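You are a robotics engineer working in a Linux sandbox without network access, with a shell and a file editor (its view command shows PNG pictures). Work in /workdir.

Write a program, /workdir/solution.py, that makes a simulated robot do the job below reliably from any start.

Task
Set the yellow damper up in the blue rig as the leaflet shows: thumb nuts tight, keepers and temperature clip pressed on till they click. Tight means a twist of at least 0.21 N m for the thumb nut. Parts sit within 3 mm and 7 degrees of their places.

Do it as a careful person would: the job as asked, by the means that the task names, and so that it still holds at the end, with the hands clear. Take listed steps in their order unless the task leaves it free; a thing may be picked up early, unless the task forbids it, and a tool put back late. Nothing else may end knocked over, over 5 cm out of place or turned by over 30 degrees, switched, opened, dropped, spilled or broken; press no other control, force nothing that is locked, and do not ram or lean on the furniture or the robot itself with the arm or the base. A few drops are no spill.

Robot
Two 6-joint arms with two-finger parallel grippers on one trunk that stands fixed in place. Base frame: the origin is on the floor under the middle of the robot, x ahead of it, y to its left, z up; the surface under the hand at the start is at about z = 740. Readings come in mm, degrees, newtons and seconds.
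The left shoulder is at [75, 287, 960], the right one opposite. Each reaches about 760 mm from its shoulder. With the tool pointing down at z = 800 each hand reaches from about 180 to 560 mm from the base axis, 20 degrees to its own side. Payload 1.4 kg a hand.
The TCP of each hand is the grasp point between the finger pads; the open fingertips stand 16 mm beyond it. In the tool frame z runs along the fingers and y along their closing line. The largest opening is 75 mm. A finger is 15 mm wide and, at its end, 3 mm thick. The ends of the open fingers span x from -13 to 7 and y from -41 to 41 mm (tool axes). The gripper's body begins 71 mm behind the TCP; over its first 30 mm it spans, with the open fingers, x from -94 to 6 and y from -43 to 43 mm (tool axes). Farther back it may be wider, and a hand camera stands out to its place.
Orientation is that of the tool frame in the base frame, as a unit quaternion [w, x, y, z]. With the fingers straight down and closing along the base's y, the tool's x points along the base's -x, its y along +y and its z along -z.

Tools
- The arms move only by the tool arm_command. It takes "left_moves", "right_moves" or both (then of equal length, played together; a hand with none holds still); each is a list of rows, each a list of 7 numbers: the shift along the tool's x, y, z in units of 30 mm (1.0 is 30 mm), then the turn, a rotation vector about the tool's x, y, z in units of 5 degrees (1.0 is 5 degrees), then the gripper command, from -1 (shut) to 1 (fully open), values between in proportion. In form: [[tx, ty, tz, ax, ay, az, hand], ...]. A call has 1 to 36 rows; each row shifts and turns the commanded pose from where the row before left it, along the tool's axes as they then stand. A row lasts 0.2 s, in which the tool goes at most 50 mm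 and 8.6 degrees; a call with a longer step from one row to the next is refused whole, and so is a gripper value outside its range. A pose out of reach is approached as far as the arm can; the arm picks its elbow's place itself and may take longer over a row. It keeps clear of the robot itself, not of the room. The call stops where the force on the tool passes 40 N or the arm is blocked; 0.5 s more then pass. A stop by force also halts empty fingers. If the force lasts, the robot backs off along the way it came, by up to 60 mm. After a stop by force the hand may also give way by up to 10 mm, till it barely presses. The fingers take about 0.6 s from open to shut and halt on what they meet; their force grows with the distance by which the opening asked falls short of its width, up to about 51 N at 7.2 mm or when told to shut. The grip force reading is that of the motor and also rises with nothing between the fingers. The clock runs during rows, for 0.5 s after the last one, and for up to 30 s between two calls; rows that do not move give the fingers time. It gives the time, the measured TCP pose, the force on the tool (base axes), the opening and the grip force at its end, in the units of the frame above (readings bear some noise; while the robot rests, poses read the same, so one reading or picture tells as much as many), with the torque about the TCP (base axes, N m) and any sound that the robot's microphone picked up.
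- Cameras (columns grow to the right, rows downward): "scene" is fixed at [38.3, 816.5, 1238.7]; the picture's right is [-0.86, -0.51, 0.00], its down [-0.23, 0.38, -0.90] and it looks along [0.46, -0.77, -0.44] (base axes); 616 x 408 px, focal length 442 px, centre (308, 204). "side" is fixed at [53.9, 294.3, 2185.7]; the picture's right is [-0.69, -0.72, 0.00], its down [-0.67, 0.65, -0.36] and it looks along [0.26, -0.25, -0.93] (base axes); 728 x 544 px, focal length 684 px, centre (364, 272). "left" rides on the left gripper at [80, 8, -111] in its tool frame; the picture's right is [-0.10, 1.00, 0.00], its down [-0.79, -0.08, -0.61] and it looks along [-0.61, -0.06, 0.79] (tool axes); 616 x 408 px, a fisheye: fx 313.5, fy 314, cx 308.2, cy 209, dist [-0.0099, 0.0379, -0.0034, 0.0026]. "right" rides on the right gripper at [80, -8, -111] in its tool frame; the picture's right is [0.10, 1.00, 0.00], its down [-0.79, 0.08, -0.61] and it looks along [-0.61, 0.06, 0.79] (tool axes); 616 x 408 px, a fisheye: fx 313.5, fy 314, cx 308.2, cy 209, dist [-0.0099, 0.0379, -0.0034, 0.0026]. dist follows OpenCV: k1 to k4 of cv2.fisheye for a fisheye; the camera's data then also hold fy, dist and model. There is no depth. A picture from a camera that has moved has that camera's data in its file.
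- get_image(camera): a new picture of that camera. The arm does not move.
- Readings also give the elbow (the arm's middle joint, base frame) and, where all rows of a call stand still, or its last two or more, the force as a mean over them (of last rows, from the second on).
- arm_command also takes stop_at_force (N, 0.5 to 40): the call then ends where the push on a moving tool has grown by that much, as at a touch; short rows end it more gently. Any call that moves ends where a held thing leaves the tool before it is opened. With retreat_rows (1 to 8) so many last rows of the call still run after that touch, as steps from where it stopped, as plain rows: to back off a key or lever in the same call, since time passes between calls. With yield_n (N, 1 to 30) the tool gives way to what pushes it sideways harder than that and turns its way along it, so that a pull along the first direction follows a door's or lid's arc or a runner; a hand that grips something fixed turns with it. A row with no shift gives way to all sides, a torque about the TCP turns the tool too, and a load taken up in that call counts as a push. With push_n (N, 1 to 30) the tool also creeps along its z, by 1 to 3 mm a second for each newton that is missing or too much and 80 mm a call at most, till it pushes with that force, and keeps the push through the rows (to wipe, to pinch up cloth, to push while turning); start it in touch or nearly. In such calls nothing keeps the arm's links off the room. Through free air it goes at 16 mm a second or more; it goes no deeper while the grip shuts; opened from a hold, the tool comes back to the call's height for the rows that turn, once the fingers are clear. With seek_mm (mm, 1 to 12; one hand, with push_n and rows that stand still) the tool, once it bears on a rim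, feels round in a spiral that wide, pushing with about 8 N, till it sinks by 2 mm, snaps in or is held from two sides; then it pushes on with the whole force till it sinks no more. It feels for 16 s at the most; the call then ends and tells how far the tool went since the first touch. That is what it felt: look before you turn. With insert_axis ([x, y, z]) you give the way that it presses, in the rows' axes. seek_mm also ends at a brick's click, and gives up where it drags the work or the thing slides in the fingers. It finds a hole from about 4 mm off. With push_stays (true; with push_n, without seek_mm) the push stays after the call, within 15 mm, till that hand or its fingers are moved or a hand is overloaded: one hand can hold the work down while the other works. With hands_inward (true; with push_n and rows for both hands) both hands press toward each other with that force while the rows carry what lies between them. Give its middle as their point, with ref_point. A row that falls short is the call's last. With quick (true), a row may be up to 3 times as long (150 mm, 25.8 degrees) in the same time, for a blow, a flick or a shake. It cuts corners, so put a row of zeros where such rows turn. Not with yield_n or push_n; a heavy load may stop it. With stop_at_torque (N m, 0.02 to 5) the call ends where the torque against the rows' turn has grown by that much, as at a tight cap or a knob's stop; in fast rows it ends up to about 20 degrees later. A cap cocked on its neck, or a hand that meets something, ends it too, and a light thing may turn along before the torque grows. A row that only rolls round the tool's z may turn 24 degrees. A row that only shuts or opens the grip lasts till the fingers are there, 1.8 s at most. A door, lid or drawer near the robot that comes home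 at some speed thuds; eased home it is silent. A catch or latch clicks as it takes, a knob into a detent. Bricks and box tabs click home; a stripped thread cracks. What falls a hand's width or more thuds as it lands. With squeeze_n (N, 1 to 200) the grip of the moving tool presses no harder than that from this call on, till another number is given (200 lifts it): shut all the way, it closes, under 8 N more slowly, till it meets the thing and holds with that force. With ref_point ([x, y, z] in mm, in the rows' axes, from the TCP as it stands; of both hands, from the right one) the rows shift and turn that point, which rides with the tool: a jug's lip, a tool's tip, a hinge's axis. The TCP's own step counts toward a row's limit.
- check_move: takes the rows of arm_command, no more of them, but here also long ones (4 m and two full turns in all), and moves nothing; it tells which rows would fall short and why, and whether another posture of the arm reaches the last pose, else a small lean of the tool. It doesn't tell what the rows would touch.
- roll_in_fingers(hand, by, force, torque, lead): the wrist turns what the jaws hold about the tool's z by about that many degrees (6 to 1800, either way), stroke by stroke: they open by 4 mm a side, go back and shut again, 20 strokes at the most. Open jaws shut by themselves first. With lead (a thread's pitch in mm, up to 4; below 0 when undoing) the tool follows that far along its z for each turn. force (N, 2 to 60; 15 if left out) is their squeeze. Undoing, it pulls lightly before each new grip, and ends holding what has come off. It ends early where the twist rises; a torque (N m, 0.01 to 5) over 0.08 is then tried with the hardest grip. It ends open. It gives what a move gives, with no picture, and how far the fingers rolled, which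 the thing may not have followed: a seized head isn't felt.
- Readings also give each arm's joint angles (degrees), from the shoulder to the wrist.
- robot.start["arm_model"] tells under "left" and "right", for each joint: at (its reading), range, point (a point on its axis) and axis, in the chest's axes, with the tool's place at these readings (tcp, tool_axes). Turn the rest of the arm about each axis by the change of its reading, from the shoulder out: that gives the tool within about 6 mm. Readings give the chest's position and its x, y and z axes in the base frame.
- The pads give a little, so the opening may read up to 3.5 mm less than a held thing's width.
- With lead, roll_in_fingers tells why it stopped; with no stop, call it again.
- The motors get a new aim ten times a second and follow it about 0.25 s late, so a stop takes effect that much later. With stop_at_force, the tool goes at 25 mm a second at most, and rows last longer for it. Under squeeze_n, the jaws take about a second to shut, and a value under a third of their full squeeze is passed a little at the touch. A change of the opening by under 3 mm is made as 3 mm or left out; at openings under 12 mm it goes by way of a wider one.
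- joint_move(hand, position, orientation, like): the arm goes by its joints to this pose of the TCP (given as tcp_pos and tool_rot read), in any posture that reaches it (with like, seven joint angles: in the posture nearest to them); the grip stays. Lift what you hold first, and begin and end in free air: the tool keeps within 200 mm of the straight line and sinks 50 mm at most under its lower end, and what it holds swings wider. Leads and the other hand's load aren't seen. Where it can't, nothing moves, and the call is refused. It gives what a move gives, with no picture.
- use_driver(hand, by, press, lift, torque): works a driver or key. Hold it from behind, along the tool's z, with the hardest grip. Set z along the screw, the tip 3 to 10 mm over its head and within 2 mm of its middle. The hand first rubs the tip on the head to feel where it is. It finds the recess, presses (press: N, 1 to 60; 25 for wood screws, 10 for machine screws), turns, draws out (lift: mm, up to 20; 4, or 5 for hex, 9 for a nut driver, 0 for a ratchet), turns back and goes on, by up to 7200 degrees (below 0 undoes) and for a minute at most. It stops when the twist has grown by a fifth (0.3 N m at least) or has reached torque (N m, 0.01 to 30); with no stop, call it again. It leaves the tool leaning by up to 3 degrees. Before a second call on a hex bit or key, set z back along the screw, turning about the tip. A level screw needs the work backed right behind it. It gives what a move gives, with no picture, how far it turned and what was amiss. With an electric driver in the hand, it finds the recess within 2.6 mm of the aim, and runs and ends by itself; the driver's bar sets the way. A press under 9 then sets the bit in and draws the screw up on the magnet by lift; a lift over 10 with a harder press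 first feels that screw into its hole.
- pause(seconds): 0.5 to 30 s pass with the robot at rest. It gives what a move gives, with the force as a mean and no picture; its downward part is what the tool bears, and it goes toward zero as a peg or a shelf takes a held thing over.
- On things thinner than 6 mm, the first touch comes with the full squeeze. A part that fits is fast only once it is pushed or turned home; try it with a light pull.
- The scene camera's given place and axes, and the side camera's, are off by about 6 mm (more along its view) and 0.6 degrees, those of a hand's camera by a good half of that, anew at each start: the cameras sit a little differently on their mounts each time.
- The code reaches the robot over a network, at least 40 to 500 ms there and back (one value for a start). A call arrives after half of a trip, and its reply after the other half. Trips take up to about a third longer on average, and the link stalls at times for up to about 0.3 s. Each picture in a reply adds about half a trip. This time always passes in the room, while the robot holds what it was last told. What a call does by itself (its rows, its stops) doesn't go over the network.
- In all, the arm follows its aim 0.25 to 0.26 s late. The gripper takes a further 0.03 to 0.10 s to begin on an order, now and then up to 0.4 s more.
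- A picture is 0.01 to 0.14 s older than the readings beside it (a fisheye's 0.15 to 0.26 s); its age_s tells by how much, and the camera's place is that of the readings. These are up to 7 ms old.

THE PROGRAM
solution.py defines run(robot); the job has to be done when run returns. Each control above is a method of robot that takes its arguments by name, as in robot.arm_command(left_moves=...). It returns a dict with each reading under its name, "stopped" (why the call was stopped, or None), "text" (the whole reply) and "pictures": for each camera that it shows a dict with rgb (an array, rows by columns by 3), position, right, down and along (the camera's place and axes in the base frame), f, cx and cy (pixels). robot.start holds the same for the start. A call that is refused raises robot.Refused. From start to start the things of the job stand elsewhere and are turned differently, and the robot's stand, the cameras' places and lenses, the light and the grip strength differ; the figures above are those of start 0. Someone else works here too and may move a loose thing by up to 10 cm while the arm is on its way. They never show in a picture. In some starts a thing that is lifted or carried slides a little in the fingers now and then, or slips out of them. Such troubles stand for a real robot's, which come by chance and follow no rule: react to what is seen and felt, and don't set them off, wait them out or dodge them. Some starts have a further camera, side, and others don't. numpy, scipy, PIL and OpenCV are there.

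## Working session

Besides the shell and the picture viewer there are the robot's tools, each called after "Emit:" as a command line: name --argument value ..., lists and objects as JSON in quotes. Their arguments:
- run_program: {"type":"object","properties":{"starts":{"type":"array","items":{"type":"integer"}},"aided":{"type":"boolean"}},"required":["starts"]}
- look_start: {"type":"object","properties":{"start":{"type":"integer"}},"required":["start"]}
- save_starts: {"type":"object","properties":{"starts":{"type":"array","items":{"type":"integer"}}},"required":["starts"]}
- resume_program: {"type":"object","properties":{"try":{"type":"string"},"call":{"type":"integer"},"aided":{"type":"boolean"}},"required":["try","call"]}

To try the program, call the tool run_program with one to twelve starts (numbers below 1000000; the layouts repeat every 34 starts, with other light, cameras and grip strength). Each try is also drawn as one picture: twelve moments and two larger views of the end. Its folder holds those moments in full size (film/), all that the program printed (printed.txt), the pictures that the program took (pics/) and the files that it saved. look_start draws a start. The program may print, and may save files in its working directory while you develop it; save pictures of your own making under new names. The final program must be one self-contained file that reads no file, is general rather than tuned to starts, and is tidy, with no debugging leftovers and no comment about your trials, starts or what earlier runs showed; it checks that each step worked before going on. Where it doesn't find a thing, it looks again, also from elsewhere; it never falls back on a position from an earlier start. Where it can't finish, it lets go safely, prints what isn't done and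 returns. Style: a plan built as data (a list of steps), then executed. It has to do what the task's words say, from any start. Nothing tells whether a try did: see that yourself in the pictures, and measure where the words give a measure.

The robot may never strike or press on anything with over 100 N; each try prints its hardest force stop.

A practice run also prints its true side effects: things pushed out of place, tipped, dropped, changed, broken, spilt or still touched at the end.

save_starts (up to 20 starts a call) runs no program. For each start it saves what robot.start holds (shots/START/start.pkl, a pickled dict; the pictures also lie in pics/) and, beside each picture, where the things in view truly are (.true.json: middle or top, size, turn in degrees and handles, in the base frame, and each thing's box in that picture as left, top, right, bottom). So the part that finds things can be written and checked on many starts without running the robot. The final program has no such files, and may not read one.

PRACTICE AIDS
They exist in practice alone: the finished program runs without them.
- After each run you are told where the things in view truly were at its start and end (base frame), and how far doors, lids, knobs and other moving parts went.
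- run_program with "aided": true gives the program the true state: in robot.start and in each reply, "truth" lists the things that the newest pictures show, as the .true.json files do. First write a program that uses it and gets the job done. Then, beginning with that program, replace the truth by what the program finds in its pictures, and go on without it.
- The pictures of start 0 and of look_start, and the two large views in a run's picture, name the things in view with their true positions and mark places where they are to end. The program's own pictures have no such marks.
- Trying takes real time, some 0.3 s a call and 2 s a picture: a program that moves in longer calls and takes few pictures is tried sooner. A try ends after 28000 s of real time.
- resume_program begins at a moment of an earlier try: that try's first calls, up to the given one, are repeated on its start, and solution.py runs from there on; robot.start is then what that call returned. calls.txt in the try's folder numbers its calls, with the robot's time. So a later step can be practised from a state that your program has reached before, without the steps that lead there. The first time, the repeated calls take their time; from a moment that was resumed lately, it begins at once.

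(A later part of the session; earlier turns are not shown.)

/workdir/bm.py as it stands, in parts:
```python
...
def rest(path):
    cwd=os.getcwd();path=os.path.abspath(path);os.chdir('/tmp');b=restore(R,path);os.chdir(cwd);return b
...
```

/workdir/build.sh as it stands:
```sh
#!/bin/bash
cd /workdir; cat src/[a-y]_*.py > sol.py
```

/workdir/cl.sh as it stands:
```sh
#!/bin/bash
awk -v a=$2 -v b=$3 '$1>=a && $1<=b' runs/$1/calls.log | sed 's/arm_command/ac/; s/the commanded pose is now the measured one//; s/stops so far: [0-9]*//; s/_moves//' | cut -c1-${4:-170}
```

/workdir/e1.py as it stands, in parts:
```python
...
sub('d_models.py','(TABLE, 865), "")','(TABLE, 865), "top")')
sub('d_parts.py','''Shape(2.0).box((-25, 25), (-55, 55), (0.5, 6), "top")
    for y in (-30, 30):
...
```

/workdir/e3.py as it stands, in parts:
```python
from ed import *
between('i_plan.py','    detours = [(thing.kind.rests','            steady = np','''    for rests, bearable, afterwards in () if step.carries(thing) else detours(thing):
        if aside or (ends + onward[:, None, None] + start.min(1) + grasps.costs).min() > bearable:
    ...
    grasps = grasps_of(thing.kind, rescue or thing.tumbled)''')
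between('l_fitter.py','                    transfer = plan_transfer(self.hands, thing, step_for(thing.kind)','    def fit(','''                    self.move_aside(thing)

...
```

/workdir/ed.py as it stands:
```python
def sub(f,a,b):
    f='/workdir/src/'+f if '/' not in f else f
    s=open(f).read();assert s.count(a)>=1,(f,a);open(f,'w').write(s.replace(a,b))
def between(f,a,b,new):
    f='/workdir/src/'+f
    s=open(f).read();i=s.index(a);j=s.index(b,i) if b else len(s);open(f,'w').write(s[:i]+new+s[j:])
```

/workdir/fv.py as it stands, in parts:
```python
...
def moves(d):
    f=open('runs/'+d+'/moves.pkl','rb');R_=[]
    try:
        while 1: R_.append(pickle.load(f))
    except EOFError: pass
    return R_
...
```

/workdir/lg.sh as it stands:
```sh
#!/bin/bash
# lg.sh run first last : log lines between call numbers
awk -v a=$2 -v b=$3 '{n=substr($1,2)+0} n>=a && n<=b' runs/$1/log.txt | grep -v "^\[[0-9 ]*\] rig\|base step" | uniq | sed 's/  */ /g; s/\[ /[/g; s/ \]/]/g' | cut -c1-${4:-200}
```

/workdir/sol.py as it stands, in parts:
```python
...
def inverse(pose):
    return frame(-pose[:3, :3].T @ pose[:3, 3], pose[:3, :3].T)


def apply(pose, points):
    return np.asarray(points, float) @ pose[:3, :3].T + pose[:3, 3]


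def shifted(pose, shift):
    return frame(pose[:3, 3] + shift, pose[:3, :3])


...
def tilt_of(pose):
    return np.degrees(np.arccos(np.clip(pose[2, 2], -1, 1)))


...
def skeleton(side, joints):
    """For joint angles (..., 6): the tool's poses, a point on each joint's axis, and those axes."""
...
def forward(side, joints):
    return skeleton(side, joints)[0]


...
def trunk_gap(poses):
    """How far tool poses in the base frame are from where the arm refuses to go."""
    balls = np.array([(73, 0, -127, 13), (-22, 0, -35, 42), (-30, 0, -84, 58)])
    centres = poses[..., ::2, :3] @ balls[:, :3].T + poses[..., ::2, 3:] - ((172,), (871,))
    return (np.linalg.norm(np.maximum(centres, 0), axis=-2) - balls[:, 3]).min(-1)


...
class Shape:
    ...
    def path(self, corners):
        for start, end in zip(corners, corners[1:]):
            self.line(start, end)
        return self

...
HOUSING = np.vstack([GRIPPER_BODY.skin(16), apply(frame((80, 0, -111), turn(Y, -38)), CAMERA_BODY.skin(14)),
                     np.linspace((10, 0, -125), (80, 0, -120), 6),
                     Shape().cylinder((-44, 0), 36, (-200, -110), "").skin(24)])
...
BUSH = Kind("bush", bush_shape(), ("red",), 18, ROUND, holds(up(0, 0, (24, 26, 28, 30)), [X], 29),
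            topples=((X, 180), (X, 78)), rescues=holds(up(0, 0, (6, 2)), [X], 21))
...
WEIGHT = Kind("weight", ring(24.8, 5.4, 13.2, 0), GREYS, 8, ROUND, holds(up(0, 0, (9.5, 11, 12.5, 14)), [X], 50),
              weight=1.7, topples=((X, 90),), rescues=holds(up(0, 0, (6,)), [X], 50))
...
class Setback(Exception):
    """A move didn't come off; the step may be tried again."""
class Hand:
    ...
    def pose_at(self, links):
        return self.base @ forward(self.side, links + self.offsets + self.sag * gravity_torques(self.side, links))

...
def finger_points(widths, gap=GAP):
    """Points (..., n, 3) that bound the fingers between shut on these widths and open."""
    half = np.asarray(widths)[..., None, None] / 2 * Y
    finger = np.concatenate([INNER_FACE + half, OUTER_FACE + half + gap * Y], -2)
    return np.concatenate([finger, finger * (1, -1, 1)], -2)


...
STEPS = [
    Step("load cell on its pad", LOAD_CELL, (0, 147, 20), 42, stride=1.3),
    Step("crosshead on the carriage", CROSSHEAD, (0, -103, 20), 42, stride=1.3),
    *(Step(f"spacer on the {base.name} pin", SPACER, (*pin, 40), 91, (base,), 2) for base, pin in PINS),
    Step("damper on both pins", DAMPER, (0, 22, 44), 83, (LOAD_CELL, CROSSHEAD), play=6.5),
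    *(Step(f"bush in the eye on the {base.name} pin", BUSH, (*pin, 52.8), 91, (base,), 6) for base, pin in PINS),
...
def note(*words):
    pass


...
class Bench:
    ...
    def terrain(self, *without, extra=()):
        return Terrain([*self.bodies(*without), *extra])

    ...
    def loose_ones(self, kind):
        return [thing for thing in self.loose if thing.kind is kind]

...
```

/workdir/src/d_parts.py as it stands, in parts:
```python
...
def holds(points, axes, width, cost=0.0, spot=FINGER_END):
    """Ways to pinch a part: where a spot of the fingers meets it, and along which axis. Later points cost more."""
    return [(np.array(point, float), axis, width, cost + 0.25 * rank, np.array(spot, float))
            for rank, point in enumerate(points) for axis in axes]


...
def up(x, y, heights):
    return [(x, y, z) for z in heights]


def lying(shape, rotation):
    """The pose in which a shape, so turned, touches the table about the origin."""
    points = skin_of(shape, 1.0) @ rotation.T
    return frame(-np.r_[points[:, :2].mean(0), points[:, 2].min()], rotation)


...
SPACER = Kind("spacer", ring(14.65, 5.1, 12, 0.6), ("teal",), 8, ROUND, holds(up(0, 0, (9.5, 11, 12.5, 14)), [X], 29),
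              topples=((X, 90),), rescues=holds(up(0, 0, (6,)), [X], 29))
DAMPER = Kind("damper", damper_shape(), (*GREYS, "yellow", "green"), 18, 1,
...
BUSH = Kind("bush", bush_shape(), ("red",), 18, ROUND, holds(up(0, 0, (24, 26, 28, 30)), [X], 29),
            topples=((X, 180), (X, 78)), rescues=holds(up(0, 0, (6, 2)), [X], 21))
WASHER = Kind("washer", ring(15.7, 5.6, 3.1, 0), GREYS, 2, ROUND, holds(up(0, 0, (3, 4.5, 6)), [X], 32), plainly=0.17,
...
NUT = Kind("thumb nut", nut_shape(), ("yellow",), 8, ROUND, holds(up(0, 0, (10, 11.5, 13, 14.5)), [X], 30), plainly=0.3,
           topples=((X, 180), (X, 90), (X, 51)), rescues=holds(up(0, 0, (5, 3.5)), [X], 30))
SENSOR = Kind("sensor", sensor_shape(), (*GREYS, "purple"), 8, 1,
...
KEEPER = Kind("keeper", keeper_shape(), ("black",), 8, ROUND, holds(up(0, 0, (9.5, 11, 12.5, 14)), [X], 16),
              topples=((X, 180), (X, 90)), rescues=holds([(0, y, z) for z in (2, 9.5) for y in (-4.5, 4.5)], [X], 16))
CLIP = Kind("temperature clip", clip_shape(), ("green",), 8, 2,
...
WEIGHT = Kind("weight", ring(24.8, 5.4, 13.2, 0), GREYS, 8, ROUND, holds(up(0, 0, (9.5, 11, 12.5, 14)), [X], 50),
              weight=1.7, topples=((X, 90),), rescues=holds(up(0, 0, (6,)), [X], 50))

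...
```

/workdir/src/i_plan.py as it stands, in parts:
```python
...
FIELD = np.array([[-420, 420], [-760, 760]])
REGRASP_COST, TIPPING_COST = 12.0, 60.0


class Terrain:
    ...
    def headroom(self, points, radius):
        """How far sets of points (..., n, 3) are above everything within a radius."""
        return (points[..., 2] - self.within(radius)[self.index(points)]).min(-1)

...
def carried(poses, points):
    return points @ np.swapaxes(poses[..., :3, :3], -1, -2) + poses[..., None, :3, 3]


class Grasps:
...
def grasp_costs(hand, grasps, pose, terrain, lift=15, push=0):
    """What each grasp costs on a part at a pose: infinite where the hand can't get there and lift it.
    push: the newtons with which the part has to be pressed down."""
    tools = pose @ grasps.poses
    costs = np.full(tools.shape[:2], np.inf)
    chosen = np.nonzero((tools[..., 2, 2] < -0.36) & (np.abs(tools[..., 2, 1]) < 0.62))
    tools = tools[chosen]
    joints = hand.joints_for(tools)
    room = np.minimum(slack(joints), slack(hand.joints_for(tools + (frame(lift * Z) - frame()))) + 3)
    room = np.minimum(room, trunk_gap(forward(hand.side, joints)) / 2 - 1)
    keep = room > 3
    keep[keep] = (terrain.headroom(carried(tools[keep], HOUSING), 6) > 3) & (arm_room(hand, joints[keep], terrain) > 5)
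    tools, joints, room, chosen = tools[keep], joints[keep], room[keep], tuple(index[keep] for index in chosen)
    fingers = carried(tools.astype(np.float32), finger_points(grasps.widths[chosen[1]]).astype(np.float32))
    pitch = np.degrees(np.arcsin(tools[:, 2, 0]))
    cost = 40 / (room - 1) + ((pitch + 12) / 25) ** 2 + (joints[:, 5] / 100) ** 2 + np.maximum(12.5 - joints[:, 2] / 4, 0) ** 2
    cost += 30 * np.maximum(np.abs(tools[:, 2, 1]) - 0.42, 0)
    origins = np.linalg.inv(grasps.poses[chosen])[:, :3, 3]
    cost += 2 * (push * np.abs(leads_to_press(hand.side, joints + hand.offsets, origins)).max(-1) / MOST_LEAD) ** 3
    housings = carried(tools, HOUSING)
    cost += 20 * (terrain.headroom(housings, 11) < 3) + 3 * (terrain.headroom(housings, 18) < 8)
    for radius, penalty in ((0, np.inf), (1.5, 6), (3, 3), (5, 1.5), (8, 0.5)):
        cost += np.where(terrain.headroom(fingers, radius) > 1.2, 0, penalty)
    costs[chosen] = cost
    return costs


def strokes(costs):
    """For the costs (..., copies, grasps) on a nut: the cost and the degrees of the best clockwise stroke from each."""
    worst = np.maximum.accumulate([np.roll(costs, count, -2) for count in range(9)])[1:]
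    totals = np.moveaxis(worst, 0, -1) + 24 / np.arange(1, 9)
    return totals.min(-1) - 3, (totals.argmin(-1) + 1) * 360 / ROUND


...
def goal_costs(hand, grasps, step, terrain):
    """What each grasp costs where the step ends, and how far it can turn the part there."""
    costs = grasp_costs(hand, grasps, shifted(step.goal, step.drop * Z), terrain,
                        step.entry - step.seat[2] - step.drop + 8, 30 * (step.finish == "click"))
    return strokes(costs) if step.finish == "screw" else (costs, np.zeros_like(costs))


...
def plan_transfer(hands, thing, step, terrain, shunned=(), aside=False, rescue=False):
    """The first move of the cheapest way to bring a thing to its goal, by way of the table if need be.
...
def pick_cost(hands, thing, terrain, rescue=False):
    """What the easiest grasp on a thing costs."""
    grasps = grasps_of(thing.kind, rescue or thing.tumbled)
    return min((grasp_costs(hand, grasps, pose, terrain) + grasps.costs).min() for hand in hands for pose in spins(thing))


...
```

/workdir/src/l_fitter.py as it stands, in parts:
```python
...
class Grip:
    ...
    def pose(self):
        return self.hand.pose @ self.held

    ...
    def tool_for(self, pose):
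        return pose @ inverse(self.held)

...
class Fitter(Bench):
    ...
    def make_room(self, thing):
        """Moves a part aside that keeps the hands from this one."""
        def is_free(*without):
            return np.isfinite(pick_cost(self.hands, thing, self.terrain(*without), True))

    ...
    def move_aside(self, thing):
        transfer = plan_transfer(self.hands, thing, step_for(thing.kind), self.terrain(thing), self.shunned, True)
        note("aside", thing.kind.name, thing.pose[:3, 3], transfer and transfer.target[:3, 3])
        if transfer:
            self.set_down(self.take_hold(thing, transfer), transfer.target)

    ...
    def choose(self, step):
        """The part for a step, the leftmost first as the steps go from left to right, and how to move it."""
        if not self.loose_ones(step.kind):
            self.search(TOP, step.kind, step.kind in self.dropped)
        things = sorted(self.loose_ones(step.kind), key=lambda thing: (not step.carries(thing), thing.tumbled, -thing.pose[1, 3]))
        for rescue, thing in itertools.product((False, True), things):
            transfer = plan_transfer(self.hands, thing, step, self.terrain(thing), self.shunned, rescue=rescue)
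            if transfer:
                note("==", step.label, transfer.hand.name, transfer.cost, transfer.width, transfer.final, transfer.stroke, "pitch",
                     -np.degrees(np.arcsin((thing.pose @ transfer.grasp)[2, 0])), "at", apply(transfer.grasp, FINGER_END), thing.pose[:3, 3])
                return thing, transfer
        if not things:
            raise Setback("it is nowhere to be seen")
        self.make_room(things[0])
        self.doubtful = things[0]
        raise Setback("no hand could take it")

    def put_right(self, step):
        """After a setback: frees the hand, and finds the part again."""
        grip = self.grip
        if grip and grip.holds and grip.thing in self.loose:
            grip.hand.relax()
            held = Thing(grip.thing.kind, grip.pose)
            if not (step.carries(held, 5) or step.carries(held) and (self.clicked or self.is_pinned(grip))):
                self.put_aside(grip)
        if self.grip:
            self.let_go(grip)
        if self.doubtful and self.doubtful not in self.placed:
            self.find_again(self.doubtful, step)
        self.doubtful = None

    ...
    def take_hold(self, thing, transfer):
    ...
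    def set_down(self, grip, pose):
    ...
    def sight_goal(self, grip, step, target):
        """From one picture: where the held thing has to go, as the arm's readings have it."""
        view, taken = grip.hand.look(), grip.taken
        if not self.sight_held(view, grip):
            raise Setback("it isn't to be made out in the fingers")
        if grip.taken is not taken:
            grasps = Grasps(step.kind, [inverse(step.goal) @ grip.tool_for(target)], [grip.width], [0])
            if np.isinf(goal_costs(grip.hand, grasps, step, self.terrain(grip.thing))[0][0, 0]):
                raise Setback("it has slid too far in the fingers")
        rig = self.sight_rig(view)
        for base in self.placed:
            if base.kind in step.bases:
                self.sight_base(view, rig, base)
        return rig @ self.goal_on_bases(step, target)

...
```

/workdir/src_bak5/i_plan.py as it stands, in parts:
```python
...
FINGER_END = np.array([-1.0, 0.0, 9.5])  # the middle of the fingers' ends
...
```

```bash
cd /workdir && cat > /tmp/p.py <<'E'
import sys;sys.path.insert(0,'/workdir')
from ed import *
sub('i_plan.py','''REGRASP_COST, TIPPING_COST = 12.0, 60.0
''','''REGRASP_COST, TIPPING_COST = 12.0, 60.0
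CRAMPED = 1000.0  # the cost of a grasp in which the gripper's body may brush something
''')
sub('i_plan.py','(terrain.headroom(carried(tools[keep], HOUSING), 6) > 3)','(terrain.headroom(carried(tools[keep], HOUSING), 1.5) > 0)')
sub('i_plan.py','''    cost += 20 * (terrain.headroom(housings, 11) < 3) + 3 * (terrain.headroom(housings, 18) < 8)
''','''    for radius, height, penalty in ((6, 3, CRAMPED), (11, 3, 20), (18, 8, 3)):
        cost += penalty * (terrain.headroom(housings, radius) < height)
''')
sub('i_plan.py','''    return strokes(costs) if''','''    costs += np.maximum(-np.degrees(np.arcsin(grasps.poses[..., 2, 0])) - 35, 0) / 2  # the camera sees the part edge-on
    return strokes(costs) if''')
sub('l_fitter.py','''            return np.isfinite(pick_cost(self.hands, thing, self.terrain(*without), True))''','''            return pick_cost(self.hands, thing, self.terrain(*without), True) < CRAMPED''')
between('l_fitter.py','        for rescue, thing in itertools.product((False, True), things):','    def put_right','''        if not things:
            raise Setback("it is nowhere to be seen")
        for (rescue, dearest), thing in itertools.product(((False, CRAMPED), (True, CRAMPED), (True, np.inf)), things):
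            if dearest > CRAMPED:
                self.make_room(thing)
            transfer = plan_transfer(self.hands, thing, step, self.terrain(thing), self.shunned, rescue=rescue)
            if transfer and transfer.cost < dearest:
                note("==", step.label, transfer.hand.name, transfer.cost, transfer.width, transfer.final, transfer.stroke, "pitch",
                     -np.degrees(np.arcsin((thing.pose @ transfer.grasp)[2, 0])), "at", apply(transfer.grasp, FINGER_END), thing.pose[:3, 3])
                return thing, transfer
        self.doubtful = things[0]
        raise Setback("no hand could take it")

''')
sub('l_fitter.py','''        if transfer:
            self.set_down(self.take_hold(thing, transfer), transfer.target)''','''        if transfer and transfer.cost < CRAMPED:
            self.set_down(self.take_hold(thing, transfer), transfer.target)''')
sub('l_fitter.py','''            grasps = Grasps(step.kind, [inverse(step.goal) @ grip.tool_for(target)], [grip.width], [0])
            if np.isinf(goal_costs(grip.hand, grasps, step, self.terrain(grip.thing))[0][0, 0]):''','''            tool = shifted(grip.tool_for(target), 4 * (step.finish == "rest") * Z)  # it may drop the last bit
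            grasps = Grasps(step.kind, [inverse(step.goal) @ tool], [grip.width], [0])
            if goal_costs(grip.hand, grasps, step, self.terrain(grip.thing))[0][0, 0] > CRAMPED + grip.cramped:''')
sub('l_fitter.py',' > CRAMPED + grip.cramped:',' > CRAMPED:')
sub('d_parts.py','rescues=holds(up(0, 0, (6,)), [X], 29))','rescues=holds([(0, 0, 6), (0, 0, 16), *beside(6)], [X], 29))')
sub('d_parts.py','rescues=holds(up(0, 0, (6, 2)), [X], 21))','rescues=holds([*up(0, 0, (6, 2)), *beside(6)], [X], 21))')
sub('d_parts.py','rescues=holds(up(0, 0, (5, 3.5)), [X], 30))','rescues=holds([*up(0, 0, (5, 3.5)), *beside(10)], [X], 30))')
sub('d_parts.py','rescues=holds([(0, y, z) for z in (2, 9.5) for y in (-4.5, 4.5)], [X], 16))','rescues=holds([*beside(2), *beside(9.5)], [X], 16))')
sub('d_parts.py','rescues=holds(up(0, 0, (6,)), [X], 50))','rescues=holds(up(0, 0, (6, 17)), [X], 50))')
sub('d_parts.py','''def lying(shape''','''def beside(z):
    return [(0, -4.5, z), (0, 4.5, z)]


def lying(shape''')
E
python /tmp/p.py; ./build.sh; ./lg.sh 047_start103 1215 1250; ./cl.sh 047_start103 1224 1238;  ./lg.sh 047_start106 1445 1480; ./cl.sh 047_start106 1458 1471
```

```text
[1215 2481] push 18 [0.67 -0.8 0.43 0.74 -0.15 -0.81] [-0.1 0.4 5.5]
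[1216 2484] push 26 snap [0.17 -1.09 -0.85 0.76 0.06 -0.77] [-2.8 -0.5 3.7]
[1221 2490] after step [-0.1 -0.05 -0.12 0.06 0.14 -0.] sup 0.52 n 258 [0.52, 0.51, 0.47, 0.28, 0.24, 0.22, 0.25]
[1221 2490] there 0.52 0.03 0.82
[1221 2490] STEP 14 ok cpu 22.39 []
[1221 2490] checkpoint c15
[1221 2490] == saddle on its posts left 3.40 26.00 True 0.00 pitch 20.00 at [0. 0. 11.] [-101.79 -345.5 0.]
[1225 2500] pick look step [0.91 -0. 0.48 -0. -0. 0.17] sup 0.58 n 257 0.00
[1236 2520] SETBACK something is in the hand's way
1224 pause 2499.9 right [173.8, -550.1, 960.7] F[0.2, 0.1, -0.3] T[0.0, -0.01, 0.0] w25.8 {'seconds': 0.5} 
1226 ac 2502.3 left [317.2, -162.6, 781.5] F[-3.0, 4.7, 1.0] T[0.04, 0.01, 0.02] w37.0 {'left': 5} 
1227 ac 2504.2 left [318.0, -165.3, 781.9] F[-1.6, 2.5, 1.0] T[0.08, -0.05, 0.03] w37.0 {'left': 5} 
1228 ac 2505.9 left [316.3, -163.7, 775.7] F[-2.5, 3.0, 0.7] T[0.01, -0.06, 0.0] w37.0 {'left': 5} 
1229 ac 2507.8 left [314.3, -160.6, 772.3] F[-3.0, 4.9, -0.2] T[0.0, -0.05, -0.01] w37.0 {'left': 5} 
1230 ac 2509.6 left [316.6, -164.1, 779.0] F[-0.4, -0.1, -1.5] T[-0.03, -0.06, 0.05] w37.0 {'left': 5} 
1231 ac 2511.4 left [316.6, -164.2, 779.3] F[1.7, -3.4, -0.7] T[0.0, -0.03, 0.03] w37.0 {'left': 5} 
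1232 ac 2513.2 left [315.7, -163.0, 779.0] F[2.3, -4.6, -1.6] T[0.01, 0.0, 0.0] w37.0 {'left': 5} 
1233 ac 2515.0 left [310.9, -157.9, 762.0] F[-0.6, 0.5, 3.9] T[0.09, -0.01, 0.0] w37.0 {'left': 5} 
1234 ac 2516.8 left [311.0, -158.2, 762.2] F[1.1, -1.6, 8.2] T[0.02, 0.22, -0.08] w37.0 {'left': 5} 
1235 ac 2518.7 left [311.1, -158.6, 762.1] F[0.8, 2.5, 9.1] T[0.04, 0.19, -0.12] w37.0 {'left': 5} 
1236 ac 2520.5 left [310.0, -159.2, 762.0] F[0.8, 3.6, 8.2] T[0.09, 0.21, -0.13] w37.0 {'left': 5} 
1237 ac 2521.9 left [311.2, -158.0, 762.6] F[0.6, 0.4, 2.2] T[-0.08, 0.03, -0.04] w37.0 {'left': 3} 
1238 ac 2523.3 left [311.2, -157.9, 762.6] F[0.8, 0.6, 1.8] T[0.01, 0.02, -0.01] w37.0 {'left': 3} 
[1445 3162] down [0.87 0.8 2.19 -0.21 0.16 -0.16] [1.2 -0.4 -0.7]
[1450 3168] after step [0.54 -0.33 -2.43 -0.06 0.19 -0.] sup 0.59 n 197 [0.56, 0.59, 0.58, 0.2, 0.27, 0.26, 0.25, 0.14, 0.15, 0.15, 0.12, 0.1]
[1450 3168] there 0.59 0.05 0.89
[1450 3168] STEP 16 ok cpu 1.91 [([466.0, 104.0, 839.0], 60.0, 0, [832.0, 846.0]), ([269.0, -235.0, 747.0], 81.0, 0, [740.0, 754.0])]
[1450 3168] checkpoint c17
[1450 3168] == second weight on the saddle left 5.29 50 True 0.00 pitch 25.00 at [0. 0. 11.] [-195.94 -312.84 0.]
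[1458 3194] pick look step [1.29 -1.03 0.26 -0. 0. 0.] sup 0.62 n 239 0.00
[1469 3217] SETBACK something is in the hand's way
1459 ac 3197.1 left [265.4, -248.4, 786.9] F[-3.2, 6.5, 0.0] T[-0.01, 0.0, -0.04] w60.0 {'left': 6} 
1460 ac 3199.1 left [262.8, -247.9, 787.9] F[-1.0, 1.8, 0.5] T[0.04, -0.04, -0.03] w60.0 {'left': 5} 
1461 ac 3201.2 left [260.4, -247.4, 769.5] F[0.5, 1.5, 4.2] T[0.04, 0.1, -0.01] w60.0 {'left': 6} 
1462 ac 3203.2 left [260.1, -247.7, 769.4] F[-0.5, 3.9, 4.8] T[0.03, -0.01, 0.0] w60.0 {'left': 5} 
1463 ac 3205.1 left [260.3, -247.9, 769.6] F[0.3, 1.5, 5.1] T[0.16, -0.15, 0.05] w60.0 {'left': 5} 
1464 ac 3207.1 left [260.2, -248.2, 769.8] F[-0.6, 1.9, 4.9] T[0.12, -0.17, 0.12] w60.0 {'left': 5} 
1465 ac 3209.0 left [260.4, -248.4, 770.0] F[0.8, 0.8, 6.4] T[0.12, -0.24, 0.13] w60.0 {'left': 5} 
1466 ac 3210.9 left [260.3, -248.5, 769.9] F[-1.4, 4.7, 5.8] T[0.19, -0.21, 0.14] w60.0 {'left': 5} 
1467 ac 3212.8 left [260.6, -248.6, 770.1] F[-1.3, 7.3, 6.7] T[0.14, -0.27, 0.24] w60.0 {'left': 5} 
1468 ac 3214.8 left [260.8, -248.6, 770.2] F[-0.5, 4.5, 6.2] T[0.17, -0.23, 0.24] w60.0 {'left': 5} 
1469 ac 3216.7 left [260.9, -248.6, 770.3] F[-2.0, 7.0, 5.8] T[0.13, -0.18, 0.28] w60.0 {'left': 5} 
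1470 ac 3218.3 left [261.5, -247.4, 770.6] F[-1.1, 2.5, 2.0] T[0.01, -0.04, 0.05] w60.0 {'left': 3} 
1471 ac 3219.8 left [261.5, -247.4, 770.7] F[-0.8, 0.1, -0.2] T[0.03, -0.02, 0.02] w60.0 {'left': 3} 
```

```bash
cd /workdir && ./lg.sh 047_start103 1236 1275 | grep -v cand| head -12;  ./lg.sh 047_start106 1469 1520 | grep -v cand | head -12; cat > /tmp/q.py <<'E'
import sys;sys.path.insert(0,'/workdir')
from fv import *
for d,c,ns in (('047_start103',15,(1232,1233,1236)),('047_start106',17,(1460,1461,1469))):
    b=rest('runs/%s/c%d.pkl'%(d,c));h=b.hands[0]
    for m in moves(d):
        if m['n'] in ns:
            P=h.pose_at(m['q1']);print(d,m['n'],m['q1'].round(1),(m['aims'][-1]-m['q1']).round(1),apply(P,FINGER_END).round(1),'tipz',apply(P,finger_points(m['w'],0))[:,2].min().round(1),'trunk',trunk_gap(forward(1,m['q1'])).round(),skeleton(1,m['q1'])[1][2:5].round().tolist())
    print([(t.kind.name,t.pose[:3,3].round()) for t in b.loose])
E
python /tmp/q.py
```

```text
[1236 2520] SETBACK something is in the hand's way
[1270 2584] closer [-100.45 -345.54 7.96] 0.00 3
[1270 2584] made out [(array([-100.25, -345.35, 7.96]), 0, 0.5)]
[1270 2584] again saddle [(array([-100.25, -345.35, 7.96]), 0)] [([314.0, -168.0, 762.0], 22.0, 0, [740.0, 785.0])]
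[1270 2584] == saddle on its posts left 4.51 9.60 True 0.00 pitch 20.00 at [0. 0. 25.] [-100.25 -345.35 0.]
[1469 3217] SETBACK something is in the hand's way
[1503 3283] closer [-195.47 -312.35 7.52] 0.00 3
[1503 3283] made out [(array([-195.11, -312.6 , 7.52]), 0, 0.64)]
[1503 3283] again weight [(array([-195.11, -312.6 , 7.52]), 0)] [([466.0, 104.0, 839.0], 60.0, 0, [832.0, 846.0]), ([269.0, -235.0, 747.0], 81.0, 0, [740.0, 754.0])]
[1503 3283] == second weight on the saddle left 5.88 50 True 0.00 pitch 35.00 at [-0. 0. 12.5] [-195.11 -312.6 -0.]
[1511 3310] pick look step [0.23 -1.37 0.17 -0. 0. 0.] sup 0.67 n 240 0.00
[1517 3322] shut 48.50 50 [-0.04 -0.03 0.09 0.33 -0.08 0.1]
047_start103 1232 [60.5 60.2 60.  40.7 86.  -8.2] [-0.1 -1.6  0.   0.8 -0.5  0.7] [-100.2 -342.9   25.8] tipz 16.0 trunk 87.0 [[183.0, 83.0, 1091.0], [302.0, -127.0, 1020.0], [314.0, -149.0, 950.0]]
047_start103 1233 [61.1 61.5 61.2 39.6 87.4 -7.9] [ 0.5  1.5  1.3 -1.9  0.7  0.6] [-104.7 -337.4    8.6] tipz -0.7 trunk 82.0 [[182.0, 79.0, 1086.0], [297.0, -130.0, 1004.0], [308.0, -149.0, 934.0]]
047_start103 1236 [61.3 61.4 61.3 39.3 87.5 -7.8] [ 0.8  1.5  1.2 -7.3 -1.2  0.5] [-105.6 -338.7    8.6] tipz -0.7 trunk 81.0 [[181.0, 79.0, 1086.0], [296.0, -130.0, 1004.0], [306.0, -150.0, 934.0]]
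[('leaflet', array([171.,   6.,   0.])), ('washer stand', array([-31., 358.,  -0.])), ('saddle', array([-102., -345.,    0.])), ('weight', array([-173., -200.,    0.])), ('weight', array([ 103., -205.,    0.]))]
047_start106 1460 [ 68.5  66.5  47.4  38.7  80.4 -20.4] [-0.3  1.4 -0.4  0.3 -0.4  0.4] [-193.4 -311.1   27.4] tipz 17.4 trunk 31.0 [[156.0, 56.0, 1065.0], [247.0, -175.0, 1021.0], [260.0, -206.0, 955.0]]
047_start106 1461 [ 68.9  67.7  49.3  35.9  81.1 -20.4] [ 0.2  1.8  0.3 -0.8  0.7  0.5] [-195.4 -310.2    9. ] tipz -0.8 trunk 28.0 [[155.0, 54.0, 1060.0], [244.0, -175.0, 1003.0], [256.0, -207.0, 937.0]]
047_start106 1469 [ 68.6  67.6  49.5  35.4  80.3 -20.2] [ 0.4  1.9  0.1 -6.5 -3.2 -1.3] [-195.  -311.6    9.7] tipz -0.3 trunk 29.0 [[156.0, 54.0, 1061.0], [246.0, -174.0, 1003.0], [258.0, -206.0, 937.0]]
[('leaflet', array([193.,  84.,   0.])), ('washer stand', array([ 31., 323.,  -0.])), ('weight', array([-196., -313.,    0.]))]
```

```bash
cd /workdir; for r in 047_start104 047_start110 047_start107 047_start111 047_start108; do echo $r; grep -h "checkpoint\|FAILED" runs/$r/log.txt | tail -4 | cut -c1-60; done; python - <<'E'
import sys;sys.path.insert(0,'/workdir')
from bm import *
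for d,c,kind,i in (('047_start104',17,WEIGHT,17),('047_start110',7,BUSH,6)):
    b=rest('runs/%s/c%d.pkl'%(d,c));t=b.loose_ones(kind)[0];T=b.terrain(t);t0=time.process_time()
    x=plan_transfer(b.hands,t,STEPS[i],T,rescue=True);print(d,t.pose[:3,3],tilt_of(t.pose),x and (x.cost,x.final,x.hand.name,x.target[:3,3],tilt_of(x.target)),time.process_time()-t0)
E
```

```text
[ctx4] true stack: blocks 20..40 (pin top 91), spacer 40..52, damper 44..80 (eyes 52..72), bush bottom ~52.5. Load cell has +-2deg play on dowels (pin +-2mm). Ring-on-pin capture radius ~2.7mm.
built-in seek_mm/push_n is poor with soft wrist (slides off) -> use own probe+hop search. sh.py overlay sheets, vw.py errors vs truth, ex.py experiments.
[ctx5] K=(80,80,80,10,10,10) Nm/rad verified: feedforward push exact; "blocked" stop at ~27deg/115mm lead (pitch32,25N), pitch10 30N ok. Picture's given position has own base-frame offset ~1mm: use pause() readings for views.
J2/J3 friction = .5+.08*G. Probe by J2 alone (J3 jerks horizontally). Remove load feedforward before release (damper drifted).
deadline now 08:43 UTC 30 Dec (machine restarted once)
047_start104
[2245 4045] checkpoint c16
[2315 4162] checkpoint c17
[2459 4376] STEP 17 FAILED cpu 53.12 [([670.0, -93.0, 747.0]
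[2459 4376] checkpoint c18
047_start110
[1840 3998] checkpoint c15
[1869 4050] checkpoint c16
[1902 4107] checkpoint c17
[1939 4175] checkpoint c18
047_start107
[84 155] checkpoint c0
[115 238] checkpoint c1
[967 1941] STEP 1 FAILED cpu 227.16 [([371.0, -306.0, 782.0]
047_start111
[128 259] checkpoint c1
[166 334] checkpoint c2
[196 391] checkpoint c3
[1134 2098] STEP 3 FAILED cpu 143.83 [([464.0, 174.0, 786.0]
047_start108
[1948 3658] checkpoint c15
[2015 3791] checkpoint c16
[2070 3882] checkpoint c17
[2100 3931] checkpoint c18
047_start104 [ 105.3  -171.27   -0.  ] 5.7905745997743736e-06 (np.float64(1075.233297891525), np.False_, 'right', array([-160.,  -80.,    0.]), np.float64(0.0)) 2.4289294040000002
047_start110 [ 102.89 -118.16    9.72] 78.00000236308568 (np.float64(1091.7026690282678), np.False_, 'right', array([-243.15,  123.16,    9.72]), np.float64(78.0000023630857)) 27.149420914
```

```bash
cd /workdir && cat src/g_calibrate.py; python mk.py release /tmp/rel.py; cat > lint.py <<'E'
import ast,sys,re,collections
s=open(sys.argv[1]).read();t=ast.parse(s)
words=collections.Counter(re.findall(r'[A-Za-z_]\w*',re.sub(r'"""[\s\S]*?"""|#.*','',s)))
print('once:',[w for w,c in words.items() if c==1 and any(isinstance(n,(ast.FunctionDef,ast.ClassDef)) and n.name==w or isinstance(n,ast.Name) and isinstance(n.ctx,ast.Store) and n.id==w or isinstance(n,ast.alias) and n.name==w or isinstance(n,ast.Attribute) and isinstance(n.ctx,ast.Store) and n.attr==w for n in ast.walk(t))])
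for f in ast.walk(t):
    if isinstance(f,ast.FunctionDef):
        st={n.id for n in ast.walk(f) if isinstance(n,ast.Name) and isinstance(n.ctx,ast.Store)}|{a.arg for a in f.args.args};ld={n.id for n in ast.walk(f) if isinstance(n,ast.Name) and isinstance(n.ctx,ast.Load)}
        u=st-ld-{'_','self'}
        if u: print('unused in',f.name,u)
L=s.split('\n');print(len(L),'lines; over 120:',sum(len(l)>120 for l in L),'max',max(map(len,L)))
E
python lint.py /tmp/rel.py
```

```text
# ---------------------------------------------------------------- calibration on the rig

# Heading (outward from straight ahead), distance from the shoulder, height, yaw, pitch.
LOOKOUTS = [(30, 240, 940, -50, 15), (5, 240, 885, 10, -22), (-30, 410, 895, -20, -5),
            (-30, 430, 900, -80, -15), (-20, 590, 890, -20, 40), (20, 520, 900, -50, 25),
            (10, 500, 950, -10, 20), (25, 440, 960, 30, 10), (25, 430, 895, 60, -5),
            (10, 400, 890, 70, -25), (-35, 450, 920, 80, -5), (-40, 320, 890, 90, 40),
            (10, 290, 950, 50, 10)]
PARKING = (65, 280, 960, 0, 0)


def lookout(side, outward, distance, height, yaw, pitch):
    """The joint angles for a place to look from."""
    place = shoulder(side) * (1, 1, 0) + turn(Z, side * outward) @ X * distance + Z * height
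    return backward(side, frame(place, pointing(side * (outward + yaw), pitch)))


def calibrate_mount(hand, views):
    """Places the camera on the hand by where it shows the open fingers."""
    view = copy.copy(views[0])
    view.rgb = np.mean([other.rgb for other in views], 0).astype(np.uint8)
    view.pose, view.free = hand.mount, np.ones_like(view.free)
    fingers = finger_outlines()
    pixels = view.project(fingers.points)
    normals = (view.project(fingers.points + 0.1 * fingers.tangents) - pixels)[:, ::-1] * (1, -1)
    middles = view.project(np.sign(fingers.points) * (0, 39, 0) - 8 * Z)
    normals *= 2 * np.sign(dot(pixels - middles, normals)) / norm(normals)[:, None]
    shifts = np.mgrid[-30:31, -30:31].reshape(2, -1, 1).transpose(1, 2, 0)
    light = view.rgb.max(2).astype(np.float32)
    contrast = sample(light, pixels + normals + shifts) - sample(light, pixels - normals + shifts)
    best = shifts[np.tanh(contrast / 30).mean(1).argmax(), 0]
    view.pose = shifted(view.pose, -view.pose[:3, :2] @ (best * 140 / view.focal))
    fit = fit_edges([view], [(fingers, frame())], np.zeros(3), (4, 4, 4, 0, 0, 0), reaches=(8, 4, 2, 2))
    hand.mount = shifted(view.pose, -fit.step[:3])
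    for other in views:
        other.pose = hand.pose_at(other.links) @ hand.mount
        hand.hide_fingers(other)


def plate_outline(view):
    """The picture's blue and wood pixels, and rays to where the two meet."""
    tones = cv2.GaussianBlur(view.rgb, (0, 0), 1) @ TONES
    yellow = tones[..., 2] / (tones[..., 0] + 20)
    blue = cv2.morphologyEx((yellow < -0.35) * view.free, cv2.MORPH_OPEN, np.ones((5, 5)))
    wood = cv2.morphologyEx((yellow > 0.12) * view.free, cv2.MORPH_OPEN, np.ones((5, 5)))
    rim = (blue > cv2.erode(blue, None)) & (cv2.dilate(wood, np.ones((11, 11))) > 0)
    return blue, view.rays(np.argwhere(rim)[::5, ::-1])


def rough_rig_pose(views, blues):
    cell = 10.0
    grid = np.stack(np.meshgrid(np.arange(150, 900, cell), np.arange(-700, 700, cell), TABLE, indexing="ij"), -1)
    pixels = [view.project(grid[:, :, 0]) for view in views]
    seen = sum(sample(view.free, at).astype(float) for view, at in zip(views, pixels))
    share = sum(sample(blue, at).astype(float) for blue, at in zip(blues, pixels)) / (seen + 1)
    score = ndimage.uniform_filter(share, np.round(np.ptp(PLATE, axis=1) / cell).astype(int))
    x, y, _ = grid[np.unravel_index(score.argmax(), score.shape)][0]
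    return flat(x - PLATE[0].mean(), y - PLATE[1].mean(), TABLE)


def calibrate(hands, views):
    """Fits the arms' errors to views of the rig, and makes the rig's frame the world's."""
    for hand in hands:
        calibrate_mount(hand, [view for view in views if view.hand is hand])
    blues, outlines = zip(*map(plate_outline, views))
    rough = rough_rig_pose(views, blues)
    mounts = [hand.mount for hand in hands]
    mean = np.array([[0, 0, 0, 0, 0, 0], [0, 0.04, 0.02, 0.5, 0.7, 0.6],
                     [0, 0, 0, 0, 0, 0], [0, 0, 0, 0, -0.8, 0]])
    spread = np.array([[2, 2, 2, 2, 2, 2], [0, 0.03, 0.06, 0.15, 0.25, 0],
                       [0.5, 0.3, 0.5, 0.4, 0.4, 0.4], [1.2, 1.2, 1.0, 0.15, 0.25, 0]])

    def adopt(unknowns):
        for hand, mount, scaled in zip(hands, mounts, unknowns[3:].reshape(-1, *mean.shape)):
            hand.offsets, hand.sag, mount_step, base_step = mean + spread * scaled
            hand.mount = nudged(mount, mount_step, np.zeros(3))
            zeroed = frame((460, 300 * hand.side, 850), pointing())  # where the readings are truest
            hand.base = frame(rotation=turn(base_step[3:], 1.0))
            error = hand.pose_at(backward(hand.side, zeroed))[:3, 3] - zeroed[:3, 3]
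            hand.base = shifted(hand.base, base_step[:3] - error)
            own = [view for view in views if view.hand is hand]
            for view, pose in zip(own, hand.pose_at(np.array([view.links for view in own]))):
                view.pose = pose @ hand.mount
        return rough @ flat(50 * unknowns[0], 50 * unknowns[1], 0, 5 * unknowns[2])

    def outline_misses(unknowns, scale):
        back = inverse(adopt(unknowns))
        points = apply(back, np.vstack([on_level(view.pose[:3, 3], rays @ view.pose[:3, :3].T, TABLE + 9)
                                        for view, rays in zip(views, outlines)]))[:, :2]
        miss = np.maximum(PLATE[:, 0] - points, points - PLATE[:, 1]).max(1) / scale
        return np.r_[0.5 * miss / np.sqrt(1 + miss ** 2), unknowns]

    def edge_misses(unknowns, sightings):
        rig = adopt(unknowns)
        misses = [weight @ difference(seen @ inverse(view.pose) @ rig @ pivot, found @ pivot)
                  for view, seen, found, pivot, weight in sightings]
        return np.concatenate([miss / (1 + miss @ miss / 25) ** 0.25 for miss in misses] + [unknowns])

    unknowns = np.zeros(3 + len(hands) * mean.size)
    for scale in (40, 12, 4):
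        unknowns = least_squares(outline_misses, unknowns, args=(scale,), max_nfev=12).x
    for reaches in ((6, 3, 2), (3, 2)):
        rig, sightings = adopt(unknowns), []
        for view in views:
            eye = view.pose[:3, 3]
            fit = fit_edges([view], [(RIG, rig)], eye, (4, 4, 4, 1, 1, 1), reaches=reaches)
            if fit.count > 60 and fit.support > 0.35:
                found = nudged(rig, fit.step, eye)
                floor = np.diag([0.4, 0.4, 0.4, 0.08, 0.08, 0.08]) ** 2
                covariance = np.linalg.inv(fit.information + 1e-4 * np.eye(6)) + floor
                sightings.append((view, view.pose, found, inverse(found) @ frame(eye),
                                  np.linalg.cholesky(np.linalg.inv(covariance)).T))
        unknowns = least_squares(edge_misses, unknowns, args=(sightings,), max_nfev=12).x
    note('calibrated', len(sightings), float(np.sum(edge_misses(unknowns, sightings) ** 2)), unknowns)
    back = inverse(adopt(unknowns))
    for hand in hands:
        hand.base = back @ hand.base
    for view in views:
        view.pose = back @ view.pose


once: ['numpy', '__post_init__', 'run']
2251 lines; over 120: 31 max 139
```

```bash
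cd /workdir && grep -n '.\{121,\}' src/*.py | grep -v 'note(' 
```

```text
src/d_models.py:60:        back, front, thickness = (np.interp(-z, (-17, 13.5, 62), ends) for ends in ((-8, -44, -96), (6, 8, 10), (3.3, 8, 27)))
src/d_parts.py:159:            + holds([(0, y, 24) for y in (2, 4.5)], ACROSS, 45.4, 1) + holds([(0, y, 36.6) for y in (2, 4.5)], (Z, -Z), 21.5, 2),
src/f_hand.py:102:                rows.append(np.r_[shift / count / 30, step[3:] / count / 5, 2 * self.opening / FULL_OPENING - 1].tolist())
src/f_hand.py:218:    path = np.vstack([np.linspace(start, end, 4, endpoint=False) for start, end in zip(corners, corners[1:])] + [corners[-1]])
src/h_find.py:36:        view.labels = np.argmin([((redness - r) / dr) ** 2 + ((yellowness - y) / dy) ** 2 + np.float32(2 * np.log(dr * dy))
src/h_find.py:74:            self.open[near] *= np.min([shape.distance(local + (self.floor + z) * pose[2, :3]) for z in (2, 10, 18)], 0) > margin
src/h_find.py:83:        levels = self.floor + np.arange(0, corners[:, 2].max(), 3) if Thing(kind, rest).tumbled else [self.points[0, 0, 2]]
src/h_find.py:84:        gaps = np.min([kind.shape.distance(apply(inverse(centred), cells([(-half, half + 1)] * 2, z))) for z in levels], 0)
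src/h_find.py:109:    fit = fit_edges(views, [thing.body], thing.pose[:3, 3], spread * np.array([1, 1, 0, 0, 0, thing.spin]), others, reaches)
src/h_find.py:146:    return not sinks and terrain.headroom(skin, 2) < 2 and tilt_of(thing.pose) < max([80, *map(tilt_of, thing.kind.tumbles)]) + 15
src/h_find.py:190:                matches = [match for rest in kind.rests for match in colour_map.matches(kind, rest, missing.count(kind) + 4)]
src/i_plan.py:48:    elbow, cuff, wrist = np.moveaxis(apply(hand.base, skeleton(hand.side, joints + hand.offsets)[1][..., 2:5, :]), -2, 0)
src/i_plan.py:74:    for (point, axis, width, cost, spot), swing in itertools.product(kind.holds + kind.rescues * rescue, range(0, 360, 5)):
src/i_plan.py:96:    keep[keep] = (terrain.headroom(carried(tools[keep], HOUSING), 1.5) > 0) & (arm_room(hand, joints[keep], terrain) > 5)
src/i_plan.py:100:    cost = 40 / (room - 1) + ((pitch + 12) / 25) ** 2 + (joints[:, 5] / 100) ** 2 + np.maximum(12.5 - joints[:, 2] / 4, 0) ** 2
src/i_plan.py:134:    spots = [spot * (1, 1, 0) for spot in spots] + terrain.free_spots(min(thing.kind.shape.reach, 25) + 10, 9 - len(rests) * thing.tumbled)
src/i_plan.py:213:    return min((grasp_costs(hand, grasps, pose, terrain) + grasps.costs).min() for hand in hands for pose in spins(thing))
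src/i_plan.py:250:    return tools[clear & (terrain.headroom(lines, 3) > 0) & (slack(joints) > 5) & (trunk_gap(forward(hand.side, joints)) > 12)]
src/j_steps.py:24:        return norm(off[:, :2]).max() < 8 and -4 < off[:, 2].min() and off[:, 2].max() < self.entry - self.seat[2] - depth
src/j_steps.py:38:    *(Step(f"keeper on the {name} stud", KEEPER, (*stud, 42), 50.5, (), 0, "click", stride=1.2) for name, stud in STUDS),
src/k_bench.py:13:    tries += [(way * np.sqrt(variances[axis]) * axes[:, axis], 4 * near, (6, 3, 2)) for axis in (1, 2) for way in (-0.9, 0.9)]
src/k_bench.py:64:        self.loose += Seeker(views, area, self.bodies()).resting([kind for kind in self.missing() if kind is not WASHER])
src/k_bench.py:99:        perches, tried = [stand.pose @ flat(*spot) for stand in self.loose_ones(STAND) for spot in spots if kind is WASHER], []
src/k_bench.py:121:        return min(self.hands, key=lambda hand: norm(apply(hand.base, shoulder(hand.side)) - point) - 40 * (hand is self.working))
src/k_bench.py:150:        costs = 25 * norm(sights) / distance + norm(hand.joints_for(tools) - hand.joints) / 60 + self.chance.random(len(tools))
src/l_fitter.py:34:        return -self.thing.kind.weight * leads_to_press(self.hand.side, self.hand.joints + self.hand.offsets, self.middle)
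src/l_fitter.py:131:        {"rest": self.lower, "click": self.press_home, "screw": self.screw_down}[step.finish](grip, step, goal, transfer)
src/l_fitter.py:141:        things = sorted(self.loose_ones(step.kind), key=lambda thing: (not step.carries(thing), thing.tumbled, -thing.pose[1, 3]))
src/l_fitter.py:150:                     -np.degrees(np.arcsin((thing.pose @ transfer.grasp)[2, 0])), "at", apply(transfer.grasp, FINGER_END), thing.pose[:3, 3])
src/l_fitter.py:217:            hand.dip(FINGER_END, apply(tool, FINGER_END)[2] - 4)  # flat on a top, it is pinched with the fingertips on that
src/l_fitter.py:406:        hand.wheel(hand.pose, centre, 0, -min(stroke, 45), touching=True, lead=lead, may_stop=True, stop_at_torque=TIGHT)
src/l_fitter.py:434:        return [self.set_right(view) for eye in thing.eyes for view in self.inspect(hand, eye + 15 * Z, 2 // len(thing.eyes))]
```

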